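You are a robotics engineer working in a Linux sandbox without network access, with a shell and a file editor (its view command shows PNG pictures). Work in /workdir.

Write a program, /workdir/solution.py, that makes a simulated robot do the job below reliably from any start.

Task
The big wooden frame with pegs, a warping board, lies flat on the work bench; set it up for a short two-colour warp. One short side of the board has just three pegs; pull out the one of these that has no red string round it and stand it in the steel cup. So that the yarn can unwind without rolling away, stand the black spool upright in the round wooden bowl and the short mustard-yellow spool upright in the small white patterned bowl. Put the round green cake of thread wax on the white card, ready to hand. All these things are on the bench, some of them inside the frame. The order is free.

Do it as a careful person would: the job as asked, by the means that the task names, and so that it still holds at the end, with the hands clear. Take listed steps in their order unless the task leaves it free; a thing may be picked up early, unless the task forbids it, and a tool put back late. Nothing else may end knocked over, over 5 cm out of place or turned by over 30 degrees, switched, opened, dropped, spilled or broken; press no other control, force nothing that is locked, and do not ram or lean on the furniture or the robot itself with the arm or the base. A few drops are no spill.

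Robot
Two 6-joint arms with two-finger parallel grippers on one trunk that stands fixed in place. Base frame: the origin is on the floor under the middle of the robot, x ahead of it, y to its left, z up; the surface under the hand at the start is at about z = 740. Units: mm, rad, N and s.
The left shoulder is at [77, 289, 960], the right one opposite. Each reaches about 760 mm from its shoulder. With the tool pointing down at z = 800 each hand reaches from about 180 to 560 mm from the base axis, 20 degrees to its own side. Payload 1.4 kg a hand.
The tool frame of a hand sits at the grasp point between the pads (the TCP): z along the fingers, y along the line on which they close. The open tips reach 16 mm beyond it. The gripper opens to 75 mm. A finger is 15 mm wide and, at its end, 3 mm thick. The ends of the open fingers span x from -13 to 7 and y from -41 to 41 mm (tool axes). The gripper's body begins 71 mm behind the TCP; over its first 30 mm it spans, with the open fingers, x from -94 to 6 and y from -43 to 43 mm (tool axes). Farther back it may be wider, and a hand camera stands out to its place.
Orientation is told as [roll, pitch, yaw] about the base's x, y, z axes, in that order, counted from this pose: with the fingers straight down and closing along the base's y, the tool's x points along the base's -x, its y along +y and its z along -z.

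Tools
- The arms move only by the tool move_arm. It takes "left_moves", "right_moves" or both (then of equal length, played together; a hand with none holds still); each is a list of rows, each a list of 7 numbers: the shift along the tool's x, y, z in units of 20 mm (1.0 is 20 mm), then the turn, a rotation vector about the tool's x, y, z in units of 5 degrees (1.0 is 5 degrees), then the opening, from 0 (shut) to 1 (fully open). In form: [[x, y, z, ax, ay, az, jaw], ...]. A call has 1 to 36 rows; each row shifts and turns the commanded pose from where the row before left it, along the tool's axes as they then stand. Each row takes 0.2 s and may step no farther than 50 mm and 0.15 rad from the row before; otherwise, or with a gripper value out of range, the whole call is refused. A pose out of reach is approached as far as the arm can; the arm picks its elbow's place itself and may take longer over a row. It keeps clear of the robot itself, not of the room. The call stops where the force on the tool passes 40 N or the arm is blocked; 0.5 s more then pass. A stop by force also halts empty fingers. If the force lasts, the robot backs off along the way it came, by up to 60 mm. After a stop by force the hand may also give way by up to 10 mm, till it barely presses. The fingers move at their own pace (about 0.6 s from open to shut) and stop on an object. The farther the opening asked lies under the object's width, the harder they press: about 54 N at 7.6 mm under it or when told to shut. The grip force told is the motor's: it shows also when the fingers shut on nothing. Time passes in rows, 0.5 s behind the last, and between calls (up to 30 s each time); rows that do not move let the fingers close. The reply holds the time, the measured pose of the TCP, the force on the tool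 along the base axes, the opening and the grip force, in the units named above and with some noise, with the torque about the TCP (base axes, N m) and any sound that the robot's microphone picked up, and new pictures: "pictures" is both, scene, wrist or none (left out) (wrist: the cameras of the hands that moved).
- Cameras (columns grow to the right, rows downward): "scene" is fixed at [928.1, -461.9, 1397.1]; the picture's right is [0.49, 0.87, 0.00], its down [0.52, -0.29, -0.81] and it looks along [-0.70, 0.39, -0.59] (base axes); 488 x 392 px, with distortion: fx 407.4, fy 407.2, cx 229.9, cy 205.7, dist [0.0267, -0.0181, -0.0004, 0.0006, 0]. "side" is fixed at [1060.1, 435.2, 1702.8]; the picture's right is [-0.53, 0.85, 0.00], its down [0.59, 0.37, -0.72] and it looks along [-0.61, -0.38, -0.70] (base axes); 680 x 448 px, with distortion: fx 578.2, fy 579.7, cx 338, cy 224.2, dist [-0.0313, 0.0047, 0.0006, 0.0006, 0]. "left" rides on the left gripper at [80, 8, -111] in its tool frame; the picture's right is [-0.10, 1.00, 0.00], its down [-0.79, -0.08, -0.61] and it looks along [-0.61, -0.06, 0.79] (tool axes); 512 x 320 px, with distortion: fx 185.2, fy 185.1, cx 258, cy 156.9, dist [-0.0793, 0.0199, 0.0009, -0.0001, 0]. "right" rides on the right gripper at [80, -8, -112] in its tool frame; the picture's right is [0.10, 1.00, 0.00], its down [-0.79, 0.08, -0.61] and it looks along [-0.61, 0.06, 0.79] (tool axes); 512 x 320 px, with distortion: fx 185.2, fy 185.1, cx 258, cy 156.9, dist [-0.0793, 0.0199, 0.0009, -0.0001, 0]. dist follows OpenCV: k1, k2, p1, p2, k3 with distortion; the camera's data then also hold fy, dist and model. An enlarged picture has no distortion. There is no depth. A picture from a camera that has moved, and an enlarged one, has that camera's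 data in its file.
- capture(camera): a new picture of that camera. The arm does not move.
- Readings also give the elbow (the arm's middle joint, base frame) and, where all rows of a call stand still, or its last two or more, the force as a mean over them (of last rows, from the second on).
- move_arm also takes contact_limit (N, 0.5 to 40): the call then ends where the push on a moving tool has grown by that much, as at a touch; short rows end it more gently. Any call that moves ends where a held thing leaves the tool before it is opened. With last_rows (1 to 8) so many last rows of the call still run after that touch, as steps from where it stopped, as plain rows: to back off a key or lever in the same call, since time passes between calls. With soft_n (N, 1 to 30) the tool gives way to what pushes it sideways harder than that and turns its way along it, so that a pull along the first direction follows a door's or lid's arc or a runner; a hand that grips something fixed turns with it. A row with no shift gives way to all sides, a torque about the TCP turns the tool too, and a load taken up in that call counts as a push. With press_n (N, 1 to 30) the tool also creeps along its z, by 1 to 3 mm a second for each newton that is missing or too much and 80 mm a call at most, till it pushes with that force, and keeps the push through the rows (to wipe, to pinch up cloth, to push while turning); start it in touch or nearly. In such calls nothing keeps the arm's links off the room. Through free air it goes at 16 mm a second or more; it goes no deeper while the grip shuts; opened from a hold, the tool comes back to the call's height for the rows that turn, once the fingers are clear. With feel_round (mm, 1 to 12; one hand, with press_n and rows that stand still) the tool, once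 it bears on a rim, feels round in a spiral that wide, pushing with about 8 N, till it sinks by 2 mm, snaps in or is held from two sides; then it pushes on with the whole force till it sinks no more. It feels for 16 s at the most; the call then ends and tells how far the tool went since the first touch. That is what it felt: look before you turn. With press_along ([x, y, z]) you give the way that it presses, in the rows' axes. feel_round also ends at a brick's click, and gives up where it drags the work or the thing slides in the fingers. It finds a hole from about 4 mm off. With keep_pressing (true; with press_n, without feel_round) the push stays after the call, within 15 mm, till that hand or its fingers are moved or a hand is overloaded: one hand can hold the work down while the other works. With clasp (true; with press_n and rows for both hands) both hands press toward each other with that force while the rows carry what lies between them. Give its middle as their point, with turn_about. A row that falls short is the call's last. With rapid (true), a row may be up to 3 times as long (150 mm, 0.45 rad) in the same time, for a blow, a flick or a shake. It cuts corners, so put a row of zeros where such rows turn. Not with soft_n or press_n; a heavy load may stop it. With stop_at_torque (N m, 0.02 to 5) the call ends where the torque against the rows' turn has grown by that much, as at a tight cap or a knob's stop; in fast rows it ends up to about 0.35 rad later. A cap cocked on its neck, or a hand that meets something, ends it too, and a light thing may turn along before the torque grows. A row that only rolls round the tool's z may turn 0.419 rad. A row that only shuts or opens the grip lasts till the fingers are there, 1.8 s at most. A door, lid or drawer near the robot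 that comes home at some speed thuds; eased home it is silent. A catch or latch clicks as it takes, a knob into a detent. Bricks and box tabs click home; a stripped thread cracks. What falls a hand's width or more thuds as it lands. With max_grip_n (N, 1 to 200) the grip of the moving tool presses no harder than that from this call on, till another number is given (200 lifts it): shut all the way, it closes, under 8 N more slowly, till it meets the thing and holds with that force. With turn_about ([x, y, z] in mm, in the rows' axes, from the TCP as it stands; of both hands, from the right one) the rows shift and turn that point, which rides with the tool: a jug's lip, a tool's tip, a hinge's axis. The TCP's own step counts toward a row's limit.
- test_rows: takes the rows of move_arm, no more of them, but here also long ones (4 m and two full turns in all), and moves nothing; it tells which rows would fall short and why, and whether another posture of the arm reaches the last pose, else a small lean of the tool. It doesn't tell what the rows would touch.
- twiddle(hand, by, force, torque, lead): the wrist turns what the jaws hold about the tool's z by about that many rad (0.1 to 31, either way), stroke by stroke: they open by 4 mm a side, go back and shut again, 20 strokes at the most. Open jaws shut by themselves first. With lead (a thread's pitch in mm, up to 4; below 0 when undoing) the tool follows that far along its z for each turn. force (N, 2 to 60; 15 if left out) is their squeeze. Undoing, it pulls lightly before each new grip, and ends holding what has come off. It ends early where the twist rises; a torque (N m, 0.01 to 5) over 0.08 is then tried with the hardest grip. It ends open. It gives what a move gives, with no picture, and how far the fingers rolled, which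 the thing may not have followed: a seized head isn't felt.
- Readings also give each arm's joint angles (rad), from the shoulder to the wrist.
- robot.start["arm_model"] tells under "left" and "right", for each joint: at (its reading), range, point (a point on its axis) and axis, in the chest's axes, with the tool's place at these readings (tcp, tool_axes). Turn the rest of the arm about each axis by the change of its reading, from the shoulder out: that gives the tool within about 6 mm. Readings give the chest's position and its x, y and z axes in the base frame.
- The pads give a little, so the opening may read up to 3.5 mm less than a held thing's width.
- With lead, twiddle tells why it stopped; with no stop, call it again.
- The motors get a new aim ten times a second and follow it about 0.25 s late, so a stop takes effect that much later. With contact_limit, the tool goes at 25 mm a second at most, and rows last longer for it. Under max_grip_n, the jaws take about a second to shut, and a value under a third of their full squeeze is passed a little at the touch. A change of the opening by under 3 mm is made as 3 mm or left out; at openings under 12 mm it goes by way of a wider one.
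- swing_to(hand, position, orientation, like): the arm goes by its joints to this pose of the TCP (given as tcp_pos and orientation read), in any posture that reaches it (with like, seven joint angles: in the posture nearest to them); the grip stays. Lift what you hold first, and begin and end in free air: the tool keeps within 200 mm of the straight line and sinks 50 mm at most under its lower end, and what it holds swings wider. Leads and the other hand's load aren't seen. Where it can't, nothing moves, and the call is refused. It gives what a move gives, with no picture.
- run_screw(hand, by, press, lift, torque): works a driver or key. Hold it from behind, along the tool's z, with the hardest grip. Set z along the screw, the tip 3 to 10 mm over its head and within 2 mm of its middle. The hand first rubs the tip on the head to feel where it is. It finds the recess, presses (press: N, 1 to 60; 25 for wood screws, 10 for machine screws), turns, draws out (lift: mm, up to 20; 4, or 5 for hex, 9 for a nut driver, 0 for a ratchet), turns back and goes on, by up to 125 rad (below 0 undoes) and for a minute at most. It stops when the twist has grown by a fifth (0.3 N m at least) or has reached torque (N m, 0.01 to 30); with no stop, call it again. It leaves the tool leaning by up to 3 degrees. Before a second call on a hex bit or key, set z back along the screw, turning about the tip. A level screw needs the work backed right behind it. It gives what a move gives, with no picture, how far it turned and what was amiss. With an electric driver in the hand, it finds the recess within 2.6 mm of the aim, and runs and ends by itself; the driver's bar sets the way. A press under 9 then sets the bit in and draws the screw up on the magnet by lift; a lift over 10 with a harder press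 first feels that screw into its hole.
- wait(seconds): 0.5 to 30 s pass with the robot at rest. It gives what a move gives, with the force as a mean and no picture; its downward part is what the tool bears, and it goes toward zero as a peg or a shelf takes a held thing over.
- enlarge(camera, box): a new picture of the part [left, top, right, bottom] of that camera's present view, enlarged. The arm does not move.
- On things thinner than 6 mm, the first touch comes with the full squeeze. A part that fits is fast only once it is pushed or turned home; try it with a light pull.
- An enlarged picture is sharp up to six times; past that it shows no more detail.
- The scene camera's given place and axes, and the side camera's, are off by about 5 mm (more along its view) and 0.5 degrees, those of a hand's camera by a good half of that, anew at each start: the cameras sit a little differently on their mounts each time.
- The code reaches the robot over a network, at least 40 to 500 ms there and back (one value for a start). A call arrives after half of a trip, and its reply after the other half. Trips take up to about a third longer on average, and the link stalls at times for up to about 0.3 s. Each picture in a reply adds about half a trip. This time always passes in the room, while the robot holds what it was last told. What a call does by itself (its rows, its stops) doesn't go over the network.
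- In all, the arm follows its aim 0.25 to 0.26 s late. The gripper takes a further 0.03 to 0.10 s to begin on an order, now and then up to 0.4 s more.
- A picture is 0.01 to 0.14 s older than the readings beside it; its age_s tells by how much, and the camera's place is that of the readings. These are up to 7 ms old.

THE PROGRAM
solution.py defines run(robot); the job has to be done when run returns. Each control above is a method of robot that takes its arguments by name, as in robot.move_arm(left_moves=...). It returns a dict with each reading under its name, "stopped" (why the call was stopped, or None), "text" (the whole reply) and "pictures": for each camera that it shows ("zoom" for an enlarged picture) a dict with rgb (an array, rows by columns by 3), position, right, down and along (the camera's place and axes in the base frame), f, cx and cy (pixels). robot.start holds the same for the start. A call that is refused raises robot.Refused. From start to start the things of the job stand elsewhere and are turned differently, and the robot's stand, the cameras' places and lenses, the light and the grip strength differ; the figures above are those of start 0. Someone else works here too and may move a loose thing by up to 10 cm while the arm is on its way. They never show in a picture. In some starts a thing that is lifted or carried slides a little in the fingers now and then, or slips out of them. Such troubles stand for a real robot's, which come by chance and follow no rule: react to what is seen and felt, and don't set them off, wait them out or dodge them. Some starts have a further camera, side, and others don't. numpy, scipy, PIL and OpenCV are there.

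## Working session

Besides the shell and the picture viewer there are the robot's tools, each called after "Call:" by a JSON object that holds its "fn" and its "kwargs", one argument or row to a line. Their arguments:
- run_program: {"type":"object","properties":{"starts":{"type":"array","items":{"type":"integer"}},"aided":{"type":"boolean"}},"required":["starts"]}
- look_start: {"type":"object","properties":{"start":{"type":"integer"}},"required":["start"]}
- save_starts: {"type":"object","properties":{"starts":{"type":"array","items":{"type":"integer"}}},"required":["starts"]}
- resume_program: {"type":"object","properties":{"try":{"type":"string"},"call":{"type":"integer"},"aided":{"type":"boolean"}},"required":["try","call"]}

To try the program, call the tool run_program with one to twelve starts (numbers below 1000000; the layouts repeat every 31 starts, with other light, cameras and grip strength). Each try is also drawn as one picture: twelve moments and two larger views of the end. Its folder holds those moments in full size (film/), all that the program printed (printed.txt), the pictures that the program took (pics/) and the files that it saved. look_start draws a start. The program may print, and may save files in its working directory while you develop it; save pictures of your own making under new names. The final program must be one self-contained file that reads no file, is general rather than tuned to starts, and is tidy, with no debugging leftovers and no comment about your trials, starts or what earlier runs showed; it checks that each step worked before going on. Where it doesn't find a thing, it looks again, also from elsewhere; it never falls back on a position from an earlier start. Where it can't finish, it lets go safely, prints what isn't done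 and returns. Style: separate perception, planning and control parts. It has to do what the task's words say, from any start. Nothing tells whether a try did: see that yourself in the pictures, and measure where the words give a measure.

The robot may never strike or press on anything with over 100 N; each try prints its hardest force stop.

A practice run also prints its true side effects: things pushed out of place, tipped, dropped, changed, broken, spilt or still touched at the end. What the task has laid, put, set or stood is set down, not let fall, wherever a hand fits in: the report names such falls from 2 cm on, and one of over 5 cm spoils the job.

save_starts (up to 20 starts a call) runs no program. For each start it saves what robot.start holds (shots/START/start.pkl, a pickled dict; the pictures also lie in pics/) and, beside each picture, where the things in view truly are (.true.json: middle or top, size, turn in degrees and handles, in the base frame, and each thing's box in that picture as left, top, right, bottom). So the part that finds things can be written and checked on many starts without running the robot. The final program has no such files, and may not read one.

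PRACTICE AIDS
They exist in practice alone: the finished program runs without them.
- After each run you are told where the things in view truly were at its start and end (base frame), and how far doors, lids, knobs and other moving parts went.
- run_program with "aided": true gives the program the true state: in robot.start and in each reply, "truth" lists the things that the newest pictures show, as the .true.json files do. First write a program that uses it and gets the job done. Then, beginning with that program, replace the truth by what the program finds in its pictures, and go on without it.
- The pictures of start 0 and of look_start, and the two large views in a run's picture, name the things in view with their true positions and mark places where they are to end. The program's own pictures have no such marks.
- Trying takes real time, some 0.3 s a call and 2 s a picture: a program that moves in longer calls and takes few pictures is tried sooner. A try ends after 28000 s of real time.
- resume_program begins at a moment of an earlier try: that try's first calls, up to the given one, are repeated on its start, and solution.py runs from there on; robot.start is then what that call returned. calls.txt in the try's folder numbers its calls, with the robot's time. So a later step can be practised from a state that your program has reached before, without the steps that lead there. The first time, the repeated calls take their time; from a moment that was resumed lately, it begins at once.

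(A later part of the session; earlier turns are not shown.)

View /workdir/runs/039_start3015/film.png

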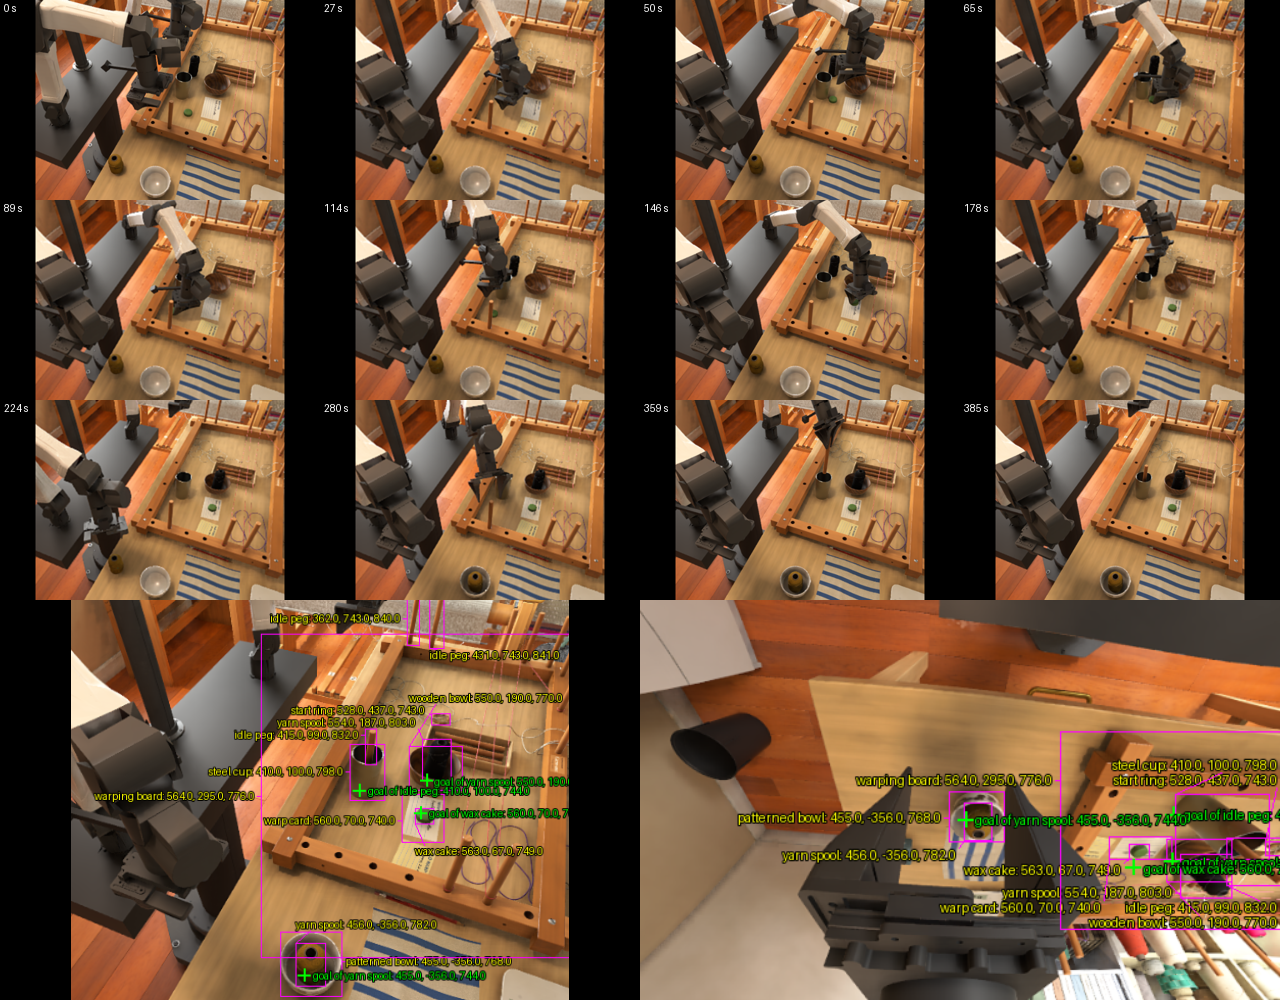

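Call:
{"fn": "run_program", "kwargs": {
  "starts": [3024,3025,3026,3027,3028,3029,3030,3031,3032,3033,3034,3035]
}}

```text
start 3024: the program ran to its end; ended at 216 s after 165 calls; force stops 0; side effects: none; picture: runs/040_start3024/film.png
truly, at the start (base frame, mm): idle peg middle [430.0, -194.0, 863.0], turned -90.0 degrees; steel cup top [410.0, 50.0, 744.0], turned -90.0 degrees; yarn spool middle [420.0, 210.0, 797.0], turned -90.0 degrees; wooden bowl top [550.0, 140.0, 747.0], turned -90.0 degrees; yarn spool middle [328.0, -330.0, 779.0], turned 145.0 degrees; patterned bowl top [451.0, -341.0, 744.0], turned -22.0 degrees; wax cake middle [470.0, -50.0, 748.0], turned -90.0 degrees; warp card middle [560.0, 20.0, 740.0], turned -86.0 degrees; steel cup middle [410.0, 50.0, 798.0], turned -90.0 degrees; patterned bowl middle [451.0, -341.0, 768.0], turned -22.0 degrees; wooden bowl middle [550.0, 140.0, 770.0], turned -90.0 degrees; warping board middle [565.0, 245.0, 776.0], turned -90.0 degrees; old warp slip middle [565.0, -125.0, 740.0], its own corners [[533.0, -59.0, 740.0], [522.0, -185.0, 740.0], [597.0, -192.0, 740.0], [608.0, -65.0, 740.0]], 100% lying open
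truly, at the end (base frame, mm): idle peg middle [409.0, 51.0, 832.0], turned -60.0 degrees; steel cup top [410.0, 50.0, 744.0], turned -90.0 degrees; yarn spool middle [553.0, 138.0, 803.0], turned -90.0 degrees; wooden bowl top [550.0, 140.0, 747.0], turned -90.0 degrees; yarn spool middle [449.0, -341.0, 782.0], turned 175.0 degrees; patterned bowl top [451.0, -341.0, 744.0], turned -22.0 degrees; wax cake middle [565.0, 16.0, 749.0], turned -112.0 degrees; warp card middle [560.0, 20.0, 740.0], turned -86.0 degrees; patterned bowl middle [451.0, -341.0, 768.0], turned -22.0 degrees; idle peg middle [362.0, 693.0, 840.0], turned -90.0 degrees; start ring middle [528.0, 387.0, 743.0], turned -90.0 degrees; idle peg middle [431.0, 693.0, 841.0], turned -90.0 degrees; warping board middle [565.0, 245.0, 776.0], turned -90.0 degrees; tool drawer middle [436.0, -268.0, 626.0], slid to 0.0 (shut 0.0, open 300.0); steel cup middle [410.0, 50.0, 798.0], turned -90.0 degrees; zero key middle [612.0, -551.0, 775.0], slid to -0.0 (shut 0.0, open 4.0)
truly, parts that move: tool drawer slides from 0 (shut) to 300 (open) mm: 0 at the start, 0 to 0 on the way, 0 at the end; zero key slides from 0 (shut) to 4 (open) mm: -0 at the start, -0 to -0 on the way, -0 at the end; count key slides from 0 (shut) to 4 (open) mm: -0 at the start, -0 to -0 on the way, -0 at the end

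start 3025: the program ran to its end; ended at 292 s after 183 calls; force stops 0; side effects: none; picture: runs/040_start3025/film.png
truly, at the start (base frame, mm): idle peg middle [430.0, -144.0, 863.0], turned -90.0 degrees; steel cup top [410.0, 100.0, 744.0], turned -90.0 degrees; yarn spool middle [420.0, 260.0, 797.0], turned -90.0 degrees; wooden bowl top [550.0, 190.0, 747.0], turned -90.0 degrees; yarn spool middle [272.0, -280.0, 779.0], turned 87.0 degrees; patterned bowl top [387.0, -320.0, 744.0], turned 80.0 degrees; wax cake middle [470.0, 0.0, 748.0], turned -90.0 degrees; warp card middle [560.0, 70.0, 740.0], turned -86.0 degrees; patterned bowl middle [387.0, -320.0, 768.0], turned 80.0 degrees; steel cup middle [410.0, 100.0, 798.0], turned -90.0 degrees; end peg middle [637.0, -145.0, 866.0], turned -90.0 degrees; pencil middle [600.0, -165.0, 744.0], turned -2.0 degrees; old warp slip middle [565.0, -75.0, 740.0], its own corners [[533.0, -9.0, 740.0], [522.0, -135.0, 740.0], [597.0, -142.0, 740.0], [608.0, -15.0, 740.0]], 100% lying open; tool drawer middle [436.0, -218.0, 626.0], slid to 0.0 (shut 0.0, open 300.0); turning peg middle [706.0, -145.0, 872.0], turned -90.0 degrees; woven sample middle [627.0, -302.0, 741.0], its own corners [[521.0, -194.0, 742.0], [526.0, -411.0, 741.0], [726.0, -407.0, 741.0], [721.0, -190.0, 741.0]], 100% lying open
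truly, at the end (base frame, mm): idle peg middle [413.0, 98.0, 832.0], turned -67.0 degrees; steel cup top [410.0, 100.0, 744.0], turned -90.0 degrees; yarn spool middle [553.0, 187.0, 803.0], turned -97.0 degrees; wooden bowl top [550.0, 190.0, 747.0], turned -90.0 degrees; yarn spool middle [385.0, -320.0, 783.0], turned 147.0 degrees; patterned bowl top [387.0, -320.0, 744.0], turned 81.0 degrees; wax cake middle [562.0, 66.0, 749.0], turned -37.0 degrees; warp card middle [560.0, 70.0, 740.0], turned -86.0 degrees; patterned bowl middle [387.0, -320.0, 768.0], turned 81.0 degrees; start ring middle [528.0, 437.0, 743.0], turned -90.0 degrees; warping board middle [564.0, 295.0, 776.0], turned -90.0 degrees; steel cup middle [410.0, 100.0, 798.0], turned -90.0 degrees; wooden bowl middle [550.0, 190.0, 770.0], turned -90.0 degrees; zero key middle [612.0, -501.0, 775.0], slid to -0.0 (shut 0.0, open 4.0); end counter middle [600.0, -520.0, 757.0], turned -90.0 degrees; spare peg middle [615.0, 353.0, 753.0], turned -90.0 degrees
truly, parts that move: tool drawer slides from 0 (shut) to 300 (open) mm: 0 at the start, 0 to 0 on the way, 0 at the end; shuttle drawer slides from 0 (shut) to 300 (open) mm: 0 at the start, 0 to 0 on the way, 0 at the end; zero key slides from 0 (shut) to 4 (open) mm: -0 at the start, -0 to -0 on the way, -0 at the end; count key slides from 0 (shut) to 4 (open) mm: -0 at the start, -0 to -0 on the way, -0 at the end

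start 3026: the program ran to its end; ended at 308 s after 196 calls; force stops 0; side effects: none; picture: runs/040_start3026/film.png
truly, at the start (base frame, mm): idle peg middle [380.0, -94.0, 863.0], turned -90.0 degrees; steel cup top [360.0, 150.0, 744.0], turned -90.0 degrees; yarn spool middle [370.0, 310.0, 797.0], turned -90.0 degrees; wooden bowl top [500.0, 240.0, 747.0], turned -90.0 degrees; yarn spool middle [298.0, -292.0, 779.0], turned 25.0 degrees; patterned bowl top [400.0, -200.0, 744.0], turned -90.0 degrees; wax cake middle [420.0, 50.0, 748.0], turned -90.0 degrees; warp card middle [510.0, 120.0, 740.0], turned -86.0 degrees; steel cup middle [360.0, 150.0, 798.0], turned -90.0 degrees; patterned bowl middle [400.0, -200.0, 768.0], turned -90.0 degrees; end peg middle [587.0, -95.0, 866.0], turned -90.0 degrees; wooden bowl middle [500.0, 240.0, 770.0], turned -90.0 degrees; pencil middle [550.0, -115.0, 744.0], turned -2.0 degrees; old warp slip middle [515.0, -25.0, 740.0], its own corners [[483.0, 41.0, 740.0], [472.0, -85.0, 740.0], [547.0, -92.0, 740.0], [558.0, 35.0, 740.0]], 100% lying open; turning peg middle [657.0, -95.0, 872.0], turned -90.0 degrees; warping board middle [515.0, 345.0, 776.0], turned -90.0 degrees
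truly, at the end (base frame, mm): idle peg middle [362.0, 151.0, 832.0], turned -59.0 degrees; steel cup top [360.0, 150.0, 744.0], turned -90.0 degrees; yarn spool middle [501.0, 237.0, 803.0], turned -97.0 degrees; wooden bowl top [500.0, 240.0, 747.0], turned -90.0 degrees; yarn spool middle [402.0, -198.0, 782.0], turned -37.0 degrees; patterned bowl top [400.0, -200.0, 744.0], turned -90.0 degrees; wax cake middle [510.0, 120.0, 749.0], turned -122.0 degrees; warp card middle [510.0, 120.0, 740.0], turned -86.0 degrees; steel cup middle [360.0, 150.0, 798.0], turned -90.0 degrees; warping board middle [515.0, 345.0, 776.0], turned -90.0 degrees; patterned bowl middle [400.0, -200.0, 768.0], turned -90.0 degrees; start ring middle [478.0, 487.0, 743.0], turned -90.0 degrees; wooden bowl middle [500.0, 240.0, 770.0], turned -90.0 degrees; zero key middle [562.0, -451.0, 775.0], slid to -0.0 (shut 0.0, open 4.0); end counter middle [550.0, -470.0, 757.0], turned -90.0 degrees; count key middle [562.0, -485.0, 775.0], slid to -0.0 (shut 0.0, open 4.0)
truly, parts that move: zero key slides from 0 (shut) to 4 (open) mm: -0 at the start, -0 to -0 on the way, -0 at the end; count key slides from 0 (shut) to 4 (open) mm: -0 at the start, -0 to -0 on the way, -0 at the end; tool drawer slides from 0 (shut) to 300 (open) mm: 0 at the start, 0 to 0 on the way, 0 at the end
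Setback: it slipped out of the fingers.

start 3027: the program ran to its end; ended at 248 s after 171 calls; force stops 0; side effects: none; picture: runs/040_start3027/film.png
truly, at the start (base frame, mm): idle peg middle [430.0, -194.0, 863.0], turned -90.0 degrees; steel cup top [410.0, 50.0, 744.0], turned -90.0 degrees; yarn spool middle [420.0, 210.0, 797.0], turned -90.0 degrees; wooden bowl top [550.0, 140.0, 747.0], turned -90.0 degrees; yarn spool middle [279.0, -317.0, 779.0], turned 161.0 degrees; patterned bowl top [403.0, -410.0, 744.0], turned -107.0 degrees; wax cake middle [470.0, -50.0, 748.0], turned -90.0 degrees; warp card middle [560.0, 20.0, 740.0], turned -86.0 degrees; steel cup middle [410.0, 50.0, 798.0], turned -90.0 degrees; patterned bowl middle [403.0, -410.0, 768.0], turned -107.0 degrees; wooden bowl middle [550.0, 140.0, 770.0], turned -90.0 degrees; warping board middle [565.0, 245.0, 776.0], turned -90.0 degrees; zero key middle [612.0, -551.0, 775.0], slid to -0.0 (shut 0.0, open 4.0); end counter middle [600.0, -570.0, 757.0], turned -90.0 degrees; count key middle [612.0, -585.0, 775.0], slid to -0.0 (shut 0.0, open 4.0)
truly, at the end (base frame, mm): idle peg middle [409.0, 52.0, 832.0], turned -60.0 degrees; steel cup top [410.0, 50.0, 744.0], turned -90.0 degrees; yarn spool middle [552.0, 137.0, 803.0], turned -90.0 degrees; wooden bowl top [550.0, 140.0, 747.0], turned -90.0 degrees; yarn spool middle [401.0, -409.0, 782.0], turned -146.0 degrees; patterned bowl top [403.0, -410.0, 744.0], turned -106.0 degrees; wax cake middle [560.0, 23.0, 749.0], turned -112.0 degrees; warp card middle [561.0, 19.0, 740.0], turned -86.0 degrees; patterned bowl middle [403.0, -410.0, 768.0], turned -106.0 degrees; idle peg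 middle [362.0, 693.0, 840.0], turned -90.0 degrees; start ring middle [528.0, 387.0, 743.0], turned -90.0 degrees; idle peg middle [431.0, 693.0, 841.0], turned -90.0 degrees; warping board middle [564.0, 245.0, 776.0], turned -90.0 degrees; steel cup middle [410.0, 50.0, 798.0], turned -90.0 degrees; tool drawer middle [436.0, -268.0, 626.0], slid to 0.0 (shut 0.0, open 300.0); zero key middle [612.0, -551.0, 775.0], slid to -0.0 (shut 0.0, open 4.0)
truly, parts that move: zero key slides from 0 (shut) to 4 (open) mm: -0 at the start, -0 to -0 on the way, -0 at the end; count key slides from 0 (shut) to 4 (open) mm: -0 at the start, -0 to -0 on the way, -0 at the end; tool drawer slides from 0 (shut) to 300 (open) mm: 0 at the start, 0 to 0 on the way, 0 at the end

start 3028: the program ran to its end; ended at 238 s after 178 calls; force stops 0; side effects: none; picture: runs/040_start3028/film.png
truly, at the start (base frame, mm): idle peg middle [430.0, -144.0, 863.0], turned -90.0 degrees; steel cup top [410.0, 100.0, 744.0], turned -90.0 degrees; yarn spool middle [420.0, 260.0, 797.0], turned -90.0 degrees; wooden bowl top [550.0, 190.0, 747.0], turned -90.0 degrees; yarn spool middle [279.0, -238.0, 779.0], turned 162.0 degrees; patterned bowl top [410.0, -314.0, 744.0], turned -39.0 degrees; wax cake middle [470.0, 0.0, 748.0], turned -90.0 degrees; warp card middle [560.0, 70.0, 740.0], turned -86.0 degrees; steel cup middle [410.0, 100.0, 798.0], turned -90.0 degrees; patterned bowl middle [410.0, -314.0, 768.0], turned -39.0 degrees; wooden bowl middle [550.0, 190.0, 770.0], turned -90.0 degrees; zero key middle [612.0, -501.0, 775.0], slid to -0.0 (shut 0.0, open 4.0); end counter middle [600.0, -520.0, 757.0], turned -90.0 degrees; count key middle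 [612.0, -535.0, 775.0], slid to -0.0 (shut 0.0, open 4.0); warping board middle [565.0, 295.0, 776.0], turned -90.0 degrees; old warp slip middle [565.0, -75.0, 740.0], its own corners [[533.0, -9.0, 740.0], [522.0, -135.0, 740.0], [597.0, -142.0, 740.0], [608.0, -15.0, 740.0]], 100% lying open
truly, at the end (base frame, mm): idle peg middle [415.0, 99.0, 832.0], turned -66.0 degrees; steel cup top [410.0, 100.0, 744.0], turned -90.0 degrees; yarn spool middle [551.0, 186.0, 803.0], turned -97.0 degrees; wooden bowl top [550.0, 190.0, 747.0], turned -90.0 degrees; yarn spool middle [409.0, -312.0, 782.0], turned 72.0 degrees; patterned bowl top [410.0, -314.0, 744.0], turned -39.0 degrees; wax cake middle [560.0, 67.0, 749.0], turned -112.0 degrees; warp card middle [560.0, 70.0, 740.0], turned -86.0 degrees; patterned bowl middle [410.0, -314.0, 768.0], turned -39.0 degrees; start ring middle [528.0, 437.0, 743.0], turned -90.0 degrees; steel cup middle [410.0, 100.0, 798.0], turned -90.0 degrees; warping board middle [564.0, 295.0, 776.0], turned -90.0 degrees; zero key middle [612.0, -501.0, 775.0], slid to -0.0 (shut 0.0, open 4.0); wooden bowl middle [550.0, 190.0, 770.0], turned -90.0 degrees; end counter middle [600.0, -520.0, 757.0], turned -90.0 degrees; count key middle [612.0, -535.0, 775.0], slid to -0.0 (shut 0.0, open 4.0)
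truly, parts that move: zero key slides from 0 (shut) to 4 (open) mm: -0 at the start, -0 to -0 on the way, -0 at the end; count key slides from 0 (shut) to 4 (open) mm: -0 at the start, -0 to -0 on the way, -0 at the end; tool drawer slides from 0 (shut) to 300 (open) mm: 0 at the start, 0 to 0 on the way, 0 at the end

start 3029: the program ran to its end; ended at 309 s after 235 calls; force stops 0; side effects: none; picture: runs/040_start3029/film.png
truly, at the start (base frame, mm): idle peg middle [480.0, -144.0, 863.0], turned -90.0 degrees; steel cup top [460.0, 100.0, 744.0], turned -90.0 degrees; yarn spool middle [470.0, 260.0, 797.0], turned -90.0 degrees; wooden bowl top [600.0, 190.0, 747.0], turned -90.0 degrees; yarn spool middle [357.0, -355.0, 779.0], turned -41.0 degrees; patterned bowl top [471.0, -267.0, 744.0], turned 94.0 degrees; wax cake middle [520.0, 0.0, 748.0], turned -90.0 degrees; warp card middle [610.0, 70.0, 740.0], turned -86.0 degrees; steel cup middle [460.0, 100.0, 798.0], turned -90.0 degrees; patterned bowl middle [471.0, -267.0, 768.0], turned 94.0 degrees; wooden bowl middle [600.0, 190.0, 770.0], turned -90.0 degrees
truly, at the end (base frame, mm): idle peg middle [463.0, 104.0, 832.0], turned -67.0 degrees; steel cup top [460.0, 100.0, 744.0], turned -90.0 degrees; yarn spool middle [601.0, 186.0, 803.0], turned -97.0 degrees; wooden bowl top [600.0, 190.0, 747.0], turned -90.0 degrees; yarn spool middle [472.0, -265.0, 782.0], turned -25.0 degrees; patterned bowl top [471.0, -267.0, 744.0], turned 94.0 degrees; wax cake middle [610.0, 71.0, 749.0], turned -15.0 degrees; warp card middle [608.0, 72.0, 740.0], turned -86.0 degrees; patterned bowl middle [471.0, -267.0, 768.0], turned 94.0 degrees; idle peg middle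 [412.0, 743.0, 840.0], turned -90.0 degrees; start ring middle [578.0, 437.0, 743.0], turned -90.0 degrees; steel cup middle [460.0, 100.0, 798.0], turned -90.0 degrees; warping board middle [614.0, 295.0, 776.0], turned -90.0 degrees; shuttle drawer middle [487.0, 457.0, 626.0], slid to 0.0 (shut 0.0, open 300.0); idle peg middle [481.0, 743.0, 841.0], turned -90.0 degrees
truly, parts that move: tool drawer slides from 0 (shut) to 300 (open) mm: 0 at the start, 0 to 0 on the way, 0 at the end; shuttle drawer slides from 0 (shut) to 300 (open) mm: 0 at the start, 0 to 0 on the way, 0 at the end; zero key slides from 0 (shut) to 4 (open) mm: -0 at the start, -0 to -0 on the way, -0 at the end; count key slides from 0 (shut) to 4 (open) mm: -0 at the start, -0 to -0 on the way, -0 at the end
Setback: the wax is not where it was.
Setback: the card calls for a new grasp.

start 3030: the program ran to its end; ended at 275 s after 158 calls; force stops 0; side effects: none; picture: runs/040_start3030/film.png
truly, at the start (base frame, mm): idle peg middle [380.0, -194.0, 863.0], turned -90.0 degrees; steel cup top [360.0, 50.0, 744.0], turned -90.0 degrees; yarn spool middle [370.0, 210.0, 797.0], turned -90.0 degrees; wooden bowl top [500.0, 140.0, 747.0], turned -90.0 degrees; yarn spool middle [230.0, -347.0, 779.0], turned 41.0 degrees; patterned bowl top [397.0, -425.0, 744.0], turned 171.0 degrees; wax cake middle [420.0, -50.0, 748.0], turned -90.0 degrees; warp card middle [510.0, 20.0, 740.0], turned -86.0 degrees; steel cup middle [360.0, 50.0, 798.0], turned -90.0 degrees; end peg middle [587.0, -195.0, 866.0], turned -90.0 degrees; wooden bowl middle [500.0, 140.0, 770.0], turned -90.0 degrees; patterned bowl middle [397.0, -425.0, 768.0], turned 171.0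 degrees; warping board middle [515.0, 245.0, 776.0], turned -90.0 degrees; pencil middle [550.0, -215.0, 744.0], turned -2.0 degrees; old warp slip middle [515.0, -125.0, 740.0], its own corners [[483.0, -59.0, 740.0], [472.0, -185.0, 740.0], [547.0, -192.0, 740.0], [558.0, -65.0, 740.0]], 100% lying open; turning peg middle [656.0, -195.0, 872.0], turned -90.0 degrees
truly, at the end (base frame, mm): idle peg middle [361.0, 52.0, 832.0], turned -60.0 degrees; steel cup top [360.0, 50.0, 744.0], turned -90.0 degrees; yarn spool middle [499.0, 137.0, 803.0], turned -97.0 degrees; wooden bowl top [500.0, 140.0, 747.0], turned -90.0 degrees; yarn spool middle [395.0, -424.0, 782.0], turned -27.0 degrees; patterned bowl top [397.0, -425.0, 744.0], turned 171.0 degrees; wax cake middle [509.0, 20.0, 749.0], turned -97.0 degrees; warp card middle [510.0, 20.0, 740.0], turned -86.0 degrees; patterned bowl middle [397.0, -425.0, 768.0], turned 171.0 degrees; start ring middle [478.0, 387.0, 743.0], turned -90.0 degrees; warping board middle [515.0, 245.0, 776.0], turned -90.0 degrees; zero key middle [562.0, -551.0, 775.0], slid to -0.0 (shut 0.0, open 4.0); spare peg middle [565.0, 303.0, 753.0], turned -90.0 degrees; warp yarn middle [581.0, 391.0, 749.0]; end counter middle [550.0, -570.0, 757.0], turned -90.0 degrees; spare peg middle [565.0, 273.0, 753.0], turned -90.0 degrees
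truly, parts that move: tool drawer slides from 0 (shut) to 300 (open) mm: 0 at the start, 0 to 0 on the way, 0 at the end; shuttle drawer slides from 0 (shut) to 300 (open) mm: 0 at the start, 0 to 0 on the way, 0 at the end; zero key slides from 0 (shut) to 4 (open) mm: -0 at the start, -0 to -0 on the way, -0 at the end; count key slides from 0 (shut) to 4 (open) mm: -0 at the start, -0 to -0 on the way, -0 at the end

start 3031: the program ran to its end; ended at 267 s after 181 calls; force stops 0; side effects: none; picture: runs/040_start3031/film.png
truly, at the start (base frame, mm): idle peg middle [480.0, -144.0, 863.0], turned -90.0 degrees; steel cup top [460.0, 100.0, 744.0], turned -90.0 degrees; yarn spool middle [470.0, 260.0, 797.0], turned -90.0 degrees; wooden bowl top [600.0, 190.0, 747.0], turned -90.0 degrees; yarn spool middle [340.0, -341.0, 779.0], turned -101.0 degrees; patterned bowl top [500.0, -294.0, 744.0], turned 82.0 degrees; wax cake middle [520.0, 0.0, 748.0], turned -90.0 degrees; warp card middle [610.0, 70.0, 740.0], turned -86.0 degrees; steel cup middle [460.0, 100.0, 798.0], turned -90.0 degrees; patterned bowl middle [500.0, -294.0, 768.0], turned 82.0 degrees; wooden bowl middle [600.0, 190.0, 770.0], turned -90.0 degrees
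truly, at the end (base frame, mm): idle peg middle [464.0, 103.0, 832.0], turned -67.0 degrees; steel cup top [460.0, 100.0, 744.0], turned -90.0 degrees; yarn spool middle [601.0, 189.0, 803.0], turned -97.0 degrees; wooden bowl top [599.0, 191.0, 747.0], turned -91.0 degrees; yarn spool middle [501.0, -293.0, 782.0], turned -71.0 degrees; patterned bowl top [500.0, -294.0, 744.0], turned 82.0 degrees; wax cake middle [613.0, 68.0, 749.0], turned -112.0 degrees; warp card middle [612.0, 68.0, 740.0], turned -86.0 degrees; patterned bowl middle [500.0, -294.0, 768.0], turned 82.0 degrees; start ring middle [578.0, 437.0, 743.0], turned -90.0 degrees; idle peg middle [412.0, 743.0, 840.0], turned -90.0 degrees; steel cup middle [460.0, 100.0, 798.0], turned -90.0 degrees; shuttle drawer middle [487.0, 457.0, 626.0], slid to 0.0 (shut 0.0, open 300.0); warping board middle [614.0, 295.0, 776.0], turned -90.0 degrees; idle peg middle [481.0, 743.0, 841.0], turned -90.0 degrees
truly, parts that move: tool drawer slides from 0 (shut) to 300 (open) mm: 0 at the start, 0 to 0 on the way, 0 at the end; shuttle drawer slides from 0 (shut) to 300 (open) mm: 0 at the start, 0 to 0 on the way, 0 at the end; zero key slides from 0 (shut) to 4 (open) mm: -0 at the start, -0 to -0 on the way, -0 at the end; count key slides from 0 (shut) to 4 (open) mm: -0 at the start, -0 to -0 on the way, -0 at the end

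start 3032: the program ran to its end; ended at 246 s after 174 calls; force stops 0; side effects: none; picture: runs/040_start3032/film.png
truly, at the start (base frame, mm): idle peg middle [480.0, -94.0, 863.0], turned -90.0 degrees; steel cup top [460.0, 150.0, 744.0], turned -90.0 degrees; yarn spool middle [470.0, 310.0, 797.0], turned -90.0 degrees; wooden bowl top [600.0, 240.0, 747.0], turned -90.0 degrees; yarn spool middle [354.0, -230.0, 779.0], turned 68.0 degrees; patterned bowl top [495.0, -287.0, 744.0], turned -40.0 degrees; wax cake middle [520.0, 50.0, 748.0], turned -90.0 degrees; warp card middle [610.0, 120.0, 740.0], turned -86.0 degrees; steel cup middle [460.0, 150.0, 798.0], turned -90.0 degrees; patterned bowl middle [495.0, -287.0, 768.0], turned -40.0 degrees; wooden bowl middle [600.0, 240.0, 770.0], turned -90.0 degrees; warping board middle [615.0, 345.0, 776.0], turned -90.0 degrees; old warp slip middle [615.0, -25.0, 740.0], its own corners [[583.0, 41.0, 740.0], [572.0, -85.0, 740.0], [647.0, -92.0, 740.0], [658.0, 35.0, 740.0]], 100% lying open; end counter middle [650.0, -470.0, 757.0], turned -90.0 degrees; zero key middle [662.0, -451.0, 775.0], slid to -0.0 (shut 0.0, open 4.0); count key middle [662.0, -485.0, 775.0], slid to -0.0 (shut 0.0, open 4.0)
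truly, at the end (base frame, mm): idle peg middle [464.0, 149.0, 832.0], turned -67.0 degrees; steel cup top [460.0, 150.0, 744.0], turned -90.0 degrees; yarn spool middle [599.0, 238.0, 803.0], turned -98.0 degrees; wooden bowl top [600.0, 240.0, 747.0], turned -90.0 degrees; yarn spool middle [493.0, -288.0, 782.0], turned 53.0 degrees; patterned bowl top [495.0, -287.0, 744.0], turned -40.0 degrees; wax cake middle [611.0, 123.0, 749.0], turned -44.0 degrees; warp card middle [608.0, 120.0, 740.0], turned -86.0 degrees; patterned bowl middle [495.0, -287.0, 768.0], turned -40.0 degrees; steel cup middle [460.0, 150.0, 798.0], turned -90.0 degrees; start ring middle [578.0, 487.0, 743.0], turned -90.0 degrees; warping board middle [614.0, 345.0, 776.0], turned -90.0 degrees; wooden bowl middle [600.0, 240.0, 770.0], turned -90.0 degrees; shuttle drawer middle [487.0, 507.0, 626.0], slid to 0.0 (shut 0.0, open 300.0)
truly, parts that move: zero key slides from 0 (shut) to 4 (open) mm: -0 at the start, -0 to -0 on the way, -0 at the end; count key slides from 0 (shut) to 4 (open) mm: -0 at the start, -0 to -0 on the way, -0 at the end; tool drawer slides from 0 (shut) to 300 (open) mm: 0 at the start, 0 to 0 on the way, 0 at the end; shuttle drawer slides from 0 (shut) to 300 (open) mm: 0 at the start, 0 to 0 on the way, 0 at the end

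start 3033: the program ran to its end; ended at 248 s after 176 calls; force stops 0; side effects: none; picture: runs/040_start3033/film.png
truly, at the start (base frame, mm): idle peg middle [430.0, -144.0, 863.0], turned -90.0 degrees; steel cup top [410.0, 100.0, 744.0], turned -90.0 degrees; yarn spool middle [420.0, 260.0, 797.0], turned -90.0 degrees; wooden bowl top [550.0, 190.0, 747.0], turned -90.0 degrees; yarn spool middle [360.0, -354.0, 779.0], turned -130.0 degrees; patterned bowl top [450.0, -250.0, 744.0], turned -90.0 degrees; wax cake middle [470.0, 0.0, 748.0], turned -90.0 degrees; warp card middle [560.0, 70.0, 740.0], turned -86.0 degrees; steel cup middle [410.0, 100.0, 798.0], turned -90.0 degrees; wooden bowl middle [550.0, 190.0, 770.0], turned -90.0 degrees; patterned bowl middle [450.0, -250.0, 768.0], turned -90.0 degrees; warping board middle [565.0, 295.0, 776.0], turned -90.0 degrees; old warp slip middle [565.0, -75.0, 740.0], its own corners [[533.0, -9.0, 740.0], [522.0, -135.0, 740.0], [597.0, -142.0, 740.0], [608.0, -15.0, 740.0]], 100% lying open; zero key middle [612.0, -501.0, 775.0], slid to -0.0 (shut 0.0, open 4.0); end counter middle [600.0, -520.0, 757.0], turned -90.0 degrees; count key middle [612.0, -535.0, 775.0], slid to -0.0 (shut 0.0, open 4.0)
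truly, at the end (base frame, mm): idle peg middle [413.0, 99.0, 832.0], turned -66.0 degrees; steel cup top [410.0, 100.0, 744.0], turned -90.0 degrees; yarn spool middle [550.0, 186.0, 803.0], turned -97.0 degrees; wooden bowl top [550.0, 190.0, 747.0], turned -90.0 degrees; yarn spool middle [452.0, -249.0, 783.0], turned -116.0 degrees; patterned bowl top [450.0, -250.0, 744.0], turned -90.0 degrees; wax cake middle [562.0, 67.0, 749.0], turned -112.0 degrees; warp card middle [560.0, 70.0, 740.0], turned -86.0 degrees; patterned bowl middle [450.0, -250.0, 768.0], turned -90.0 degrees; start ring middle [528.0, 437.0, 743.0], turned -90.0 degrees; steel cup middle [410.0, 100.0, 798.0], turned -90.0 degrees; warping board middle [564.0, 295.0, 776.0], turned -90.0 degrees; idle peg middle [362.0, 743.0, 840.0], turned -90.0 degrees; idle peg middle [431.0, 743.0, 841.0], turned -90.0 degrees; wooden bowl middle [550.0, 190.0, 770.0], turned -90.0 degrees; zero key middle [612.0, -501.0, 775.0], slid to -0.0 (shut 0.0, open 4.0)
truly, parts that move: zero key slides from 0 (shut) to 4 (open) mm: -0 at the start, -0 to -0 on the way, -0 at the end; count key slides from 0 (shut) to 4 (open) mm: -0 at the start, -0 to -0 on the way, -0 at the end; tool drawer slides from 0 (shut) to 300 (open) mm: 0 at the start, 0 to 0 on the way, 0 at the end

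start 3034: the program ran to its end; ended at 391 s after 237 calls; force stops 0; side effects: none; picture: runs/040_start3034/film.png
truly, at the start (base frame, mm): idle peg middle [430.0, -144.0, 863.0], turned -90.0 degrees; steel cup top [410.0, 100.0, 744.0], turned -90.0 degrees; yarn spool middle [420.0, 260.0, 797.0], turned -90.0 degrees; wooden bowl top [550.0, 190.0, 747.0], turned -90.0 degrees; yarn spool middle [334.0, -346.0, 779.0], turned 85.0 degrees; patterned bowl top [438.0, -285.0, 744.0], turned 176.0 degrees; wax cake middle [470.0, 0.0, 748.0], turned -90.0 degrees; warp card middle [560.0, 70.0, 740.0], turned -86.0 degrees; steel cup middle [410.0, 100.0, 798.0], turned -90.0 degrees; wooden bowl middle [550.0, 190.0, 770.0], turned -90.0 degrees; patterned bowl middle [438.0, -285.0, 768.0], turned 176.0 degrees; warping board middle [565.0, 295.0, 776.0], turned -90.0 degrees; old warp slip middle [565.0, -75.0, 740.0], its own corners [[533.0, -9.0, 740.0], [522.0, -135.0, 740.0], [597.0, -142.0, 740.0], [608.0, -15.0, 740.0]], 100% lying open; zero key middle [612.0, -501.0, 775.0], slid to -0.0 (shut 0.0, open 4.0); end counter middle [600.0, -520.0, 757.0], turned -90.0 degrees; count key middle [612.0, -535.0, 775.0], slid to -0.0 (shut 0.0, open 4.0)
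truly, at the end (base frame, mm): idle peg middle [417.0, 97.0, 832.0], turned -67.0 degrees; steel cup top [410.0, 100.0, 744.0], turned -90.0 degrees; yarn spool middle [552.0, 187.0, 803.0], turned -98.0 degrees; wooden bowl top [550.0, 190.0, 747.0], turned -90.0 degrees; yarn spool middle [439.0, -284.0, 782.0], turned 115.0 degrees; patterned bowl top [438.0, -285.0, 744.0], turned 176.0 degrees; wax cake middle [559.0, 67.0, 749.0], turned -100.0 degrees; warp card middle [557.0, 69.0, 740.0], turned -86.0 degrees; patterned bowl middle [438.0, -285.0, 768.0], turned 176.0 degrees; start ring middle [528.0, 437.0, 743.0], turned -90.0 degrees; idle peg middle [362.0, 743.0, 840.0], turned -90.0 degrees; steel cup middle [410.0, 100.0, 798.0], turned -90.0 degrees; warping board middle [564.0, 295.0, 776.0], turned -90.0 degrees; idle peg middle [431.0, 743.0, 841.0], turned -90.0 degrees; zero key middle [612.0, -501.0, 775.0], slid to -0.0 (shut 0.0, open 4.0); wooden bowl middle [550.0, 190.0, 770.0], turned -90.0 degrees
truly, parts that move: zero key slides from 0 (shut) to 4 (open) mm: -0 at the start, -0 to -0 on the way, -0 at the end; count key slides from 0 (shut) to 4 (open) mm: -0 at the start, -0 to -0 on the way, -0 at the end; tool drawer slides from 0 (shut) to 300 (open) mm: 0 at the start, 0 to 0 on the way, 0 at the end; shuttle drawer slides from 0 (shut) to 300 (open) mm: 0 at the start, 0 to 0 on the way, 0 at the end
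Setback: the wax is not where it was.
Setback: the card calls for a new grasp.

start 3035: the program ran to its end; ended at 237 s after 174 calls; force stops 0; side effects: none; picture: runs/040_start3035/film.png
truly, at the start (base frame, mm): idle peg middle [430.0, -144.0, 863.0], turned -90.0 degrees; steel cup top [410.0, 100.0, 744.0], turned -90.0 degrees; yarn spool middle [420.0, 260.0, 797.0], turned -90.0 degrees; wooden bowl top [550.0, 190.0, 747.0], turned -90.0 degrees; yarn spool middle [301.0, -353.0, 779.0], turned 98.0 degrees; patterned bowl top [431.0, -277.0, 744.0], turned 71.0 degrees; wax cake middle [470.0, 0.0, 748.0], turned -90.0 degrees; warp card middle [560.0, 70.0, 740.0], turned -86.0 degrees; steel cup middle [410.0, 100.0, 798.0], turned -90.0 degrees; wooden bowl middle [550.0, 190.0, 770.0], turned -90.0 degrees; patterned bowl middle [431.0, -277.0, 768.0], turned 71.0 degrees; warping board middle [565.0, 295.0, 776.0], turned -90.0 degrees; old warp slip middle [565.0, -75.0, 740.0], its own corners [[533.0, -9.0, 740.0], [522.0, -135.0, 740.0], [597.0, -142.0, 740.0], [608.0, -15.0, 740.0]], 100% lying open; spare peg middle [615.0, 293.0, 753.0], turned -90.0 degrees; zero key middle [612.0, -501.0, 775.0], slid to -0.0 (shut 0.0, open 4.0); end counter middle [600.0, -520.0, 757.0], turned -90.0 degrees
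truly, at the end (base frame, mm): idle peg middle [414.0, 97.0, 832.0], turned -67.0 degrees; steel cup top [410.0, 100.0, 744.0], turned -90.0 degrees; yarn spool middle [552.0, 186.0, 803.0], turned -97.0 degrees; wooden bowl top [550.0, 190.0, 747.0], turned -90.0 degrees; yarn spool middle [430.0, -276.0, 782.0], turned 150.0 degrees; patterned bowl top [431.0, -277.0, 744.0], turned 71.0 degrees; wax cake middle [562.0, 68.0, 749.0], turned -112.0 degrees; warp card middle [561.0, 69.0, 740.0], turned -86.0 degrees; patterned bowl middle [431.0, -277.0, 768.0], turned 71.0 degrees; start ring middle [528.0, 437.0, 743.0], turned -90.0 degrees; steel cup middle [410.0, 100.0, 798.0], turned -90.0 degrees; idle peg middle [362.0, 743.0, 840.0], turned -90.0 degrees; warping board middle [564.0, 295.0, 776.0], turned -90.0 degrees; idle peg middle [431.0, 743.0, 841.0], turned -90.0 degrees; wooden bowl middle [550.0, 190.0, 770.0], turned -90.0 degrees; zero key middle [612.0, -501.0, 775.0], slid to -0.0 (shut 0.0, open 4.0)
truly, parts that move: zero key slides from 0 (shut) to 4 (open) mm: -0 at the start, -0 to -0 on the way, -0 at the end; tool drawer slides from 0 (shut) to 300 (open) mm: 0 at the start, 0 to 0 on the way, 0 at the end; count key slides from 0 (shut) to 4 (open) mm: -0 at the start, -0 to -0 on the way, -0 at the end
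```

```bash
cd /workdir && cmp solution.py dev/final_v4.py && echo same && wc -l solution.py && ls runs/040_start3026 && cat runs/040_start3026/printed.txt && cat runs/040_start3026/calls.txt | head -120
```

```text
same
1851 solution.py
calls.txt
film
film.png
pics
printed.txt
solution.py
Setback: it slipped out of the fingers.
1 11.5 s enlarge
2 12.0 s enlarge
3 12.4 s enlarge
4 12.8 s enlarge
5 13.3 s enlarge
6 13.7 s enlarge
7 17.9 s move_arm
8 21.0 s move_arm
9 23.6 s move_arm
10 23.9 s capture
11 27.3 s move_arm
12 28.2 s move_arm
13 28.5 s capture
14 30.4 s move_arm
15 30.7 s capture
16 32.3 s move_arm
17 33.4 s move_arm
18 34.9 s move_arm
19 35.2 s capture
20 37.9 s move_arm
21 41.8 s move_arm
22 43.5 s move_arm
23 47.5 s move_arm
24 48.4 s move_arm
25 48.7 s capture
26 49.1 s capture
27 49.5 s capture
28 49.8 s capture
29 56.8 s move_arm
30 58.2 s move_arm
31 58.5 s capture
32 61.9 s move_arm
33 63.1 s move_arm
34 63.4 s capture
35 65.4 s move_arm
36 65.6 s capture
37 67.2 s move_arm
38 68.3 s move_arm
39 69.5 s move_arm
40 69.7 s capture
41 72.4 s move_arm
42 75.0 s move_arm
43 77.8 s move_arm
44 78.0 s capture
45 78.7 s capture
46 79.0 s capture
47 80.0 s enlarge
48 80.5 s enlarge
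49 83.9 s move_arm
50 85.0 s move_arm
51 85.3 s capture
52 85.8 s enlarge
53 86.3 s enlarge
54 88.1 s move_arm
55 88.3 s capture
56 89.9 s move_arm
57 91.1 s move_arm
58 92.3 s move_arm
59 93.5 s move_arm
60 94.6 s move_arm
61 95.8 s move_arm
62 96.9 s move_arm
63 98.7 s move_arm
64 101.5 s move_arm
65 101.7 s capture
66 105.2 s move_arm
67 109.5 s move_arm
68 109.9 s capture
69 112.3 s move_arm
70 113.3 s move_arm
71 113.5 s capture
72 115.5 s move_arm
73 115.8 s capture
74 117.6 s move_arm
75 118.7 s move_arm
76 120.1 s move_arm
77 120.3 s capture
78 122.9 s move_arm
79 125.5 s move_arm
80 128.5 s move_arm
81 128.8 s capture
82 129.4 s enlarge
83 129.8 s enlarge
84 132.5 s move_arm
85 133.5 s move_arm
86 134.5 s move_arm
87 135.4 s move_arm
88 135.7 s capture
89 136.2 s enlarge
90 136.7 s enlarge
91 139.4 s move_arm
92 139.7 s capture
93 141.2 s move_arm
94 142.4 s move_arm
95 143.6 s move_arm
96 144.9 s move_arm
97 146.1 s move_arm
98 147.3 s move_arm
99 149.0 s move_arm
100 151.8 s move_arm
101 152.1 s capture
102 155.3 s move_arm
103 159.0 s move_arm
104 163.8 s move_arm
105 164.0 s capture
106 167.1 s move_arm
107 167.3 s capture
108 169.3 s move_arm
109 169.6 s capture
110 171.1 s move_arm
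111 172.3 s move_arm
112 173.5 s move_arm
113 173.7 s capture
114 176.2 s move_arm
115 178.8 s move_arm
116 182.8 s move_arm
117 183.1 s capture
118 183.7 s capture
119 184.0 s capture
120 185.0 s enlarge
```

View /workdir/runs/040_start3026/film.png

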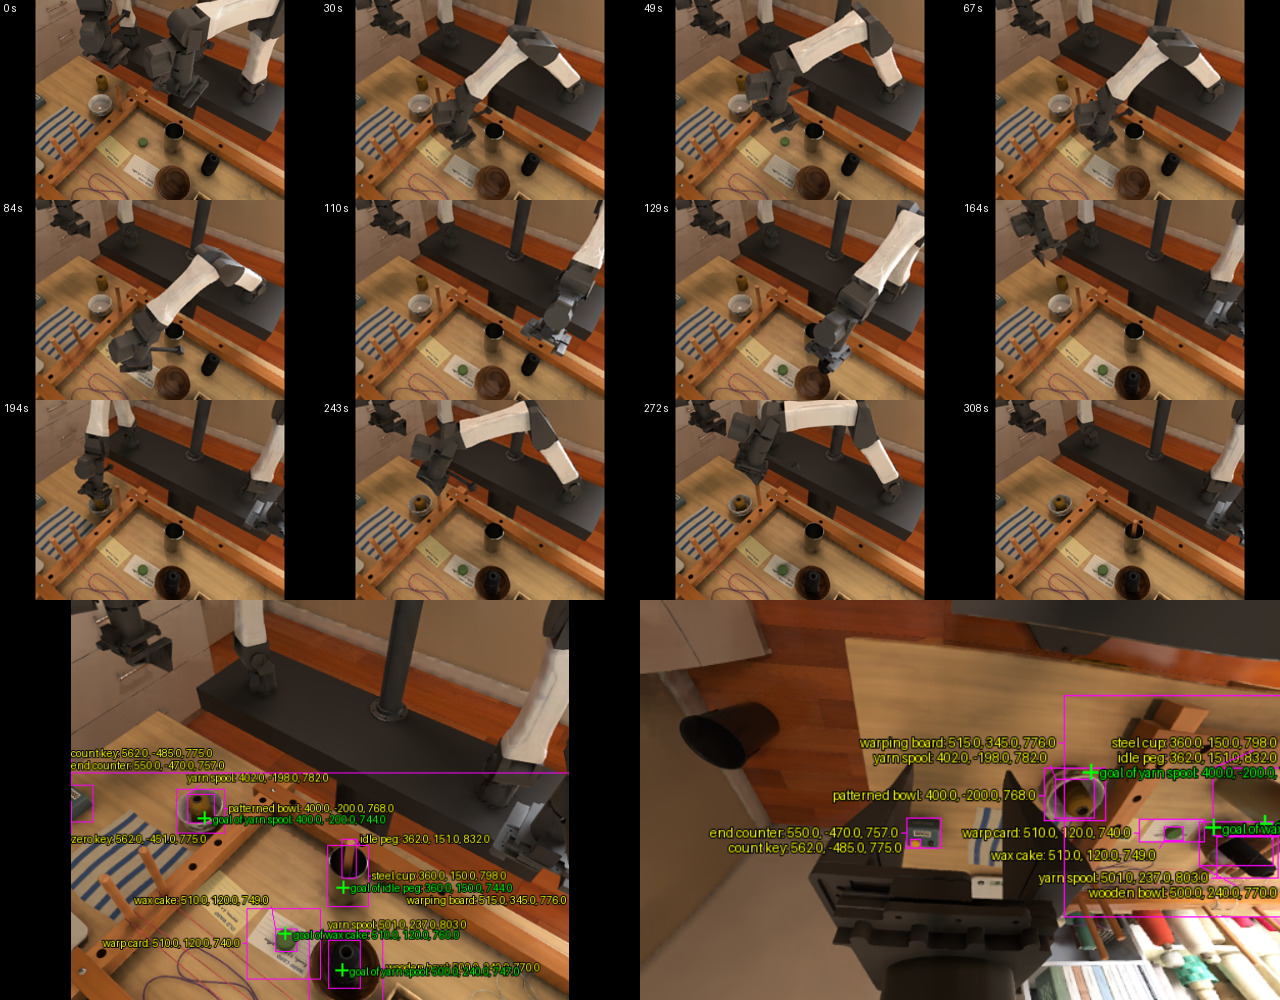

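```bash
cd /workdir && ls runs/040_start3026/pics | head -50; grep -n "slipped out of the fingers" solution.py
```

```text
000_left.json
000_left.png
000_right.json
000_right.png
000_scene.json
000_scene.png
000_side.json
000_side.png
001_zoom.json
001_zoom.png
003_zoom.json
003_zoom.png
004_zoom.json
004_zoom.png
005_zoom.json
005_zoom.png
006_zoom.json
006_zoom.png
007_zoom.json
007_zoom.png
013_left.json
013_left.png
016_left.json
016_left.png
019_left.json
019_left.png
023_left.json
023_left.png
031_left.json
031_left.png
033_right.json
033_right.png
034_scene.json
034_scene.png
035_side.json
035_side.png
039_left.json
039_left.png
043_left.json
043_left.png
045_left.json
045_left.png
050_left.json
050_left.png
056_left.json
056_left.png
057_scene.json
057_scene.png
058_side.json
058_side.png
1481:                raise Setback("it slipped out of the fingers")
```

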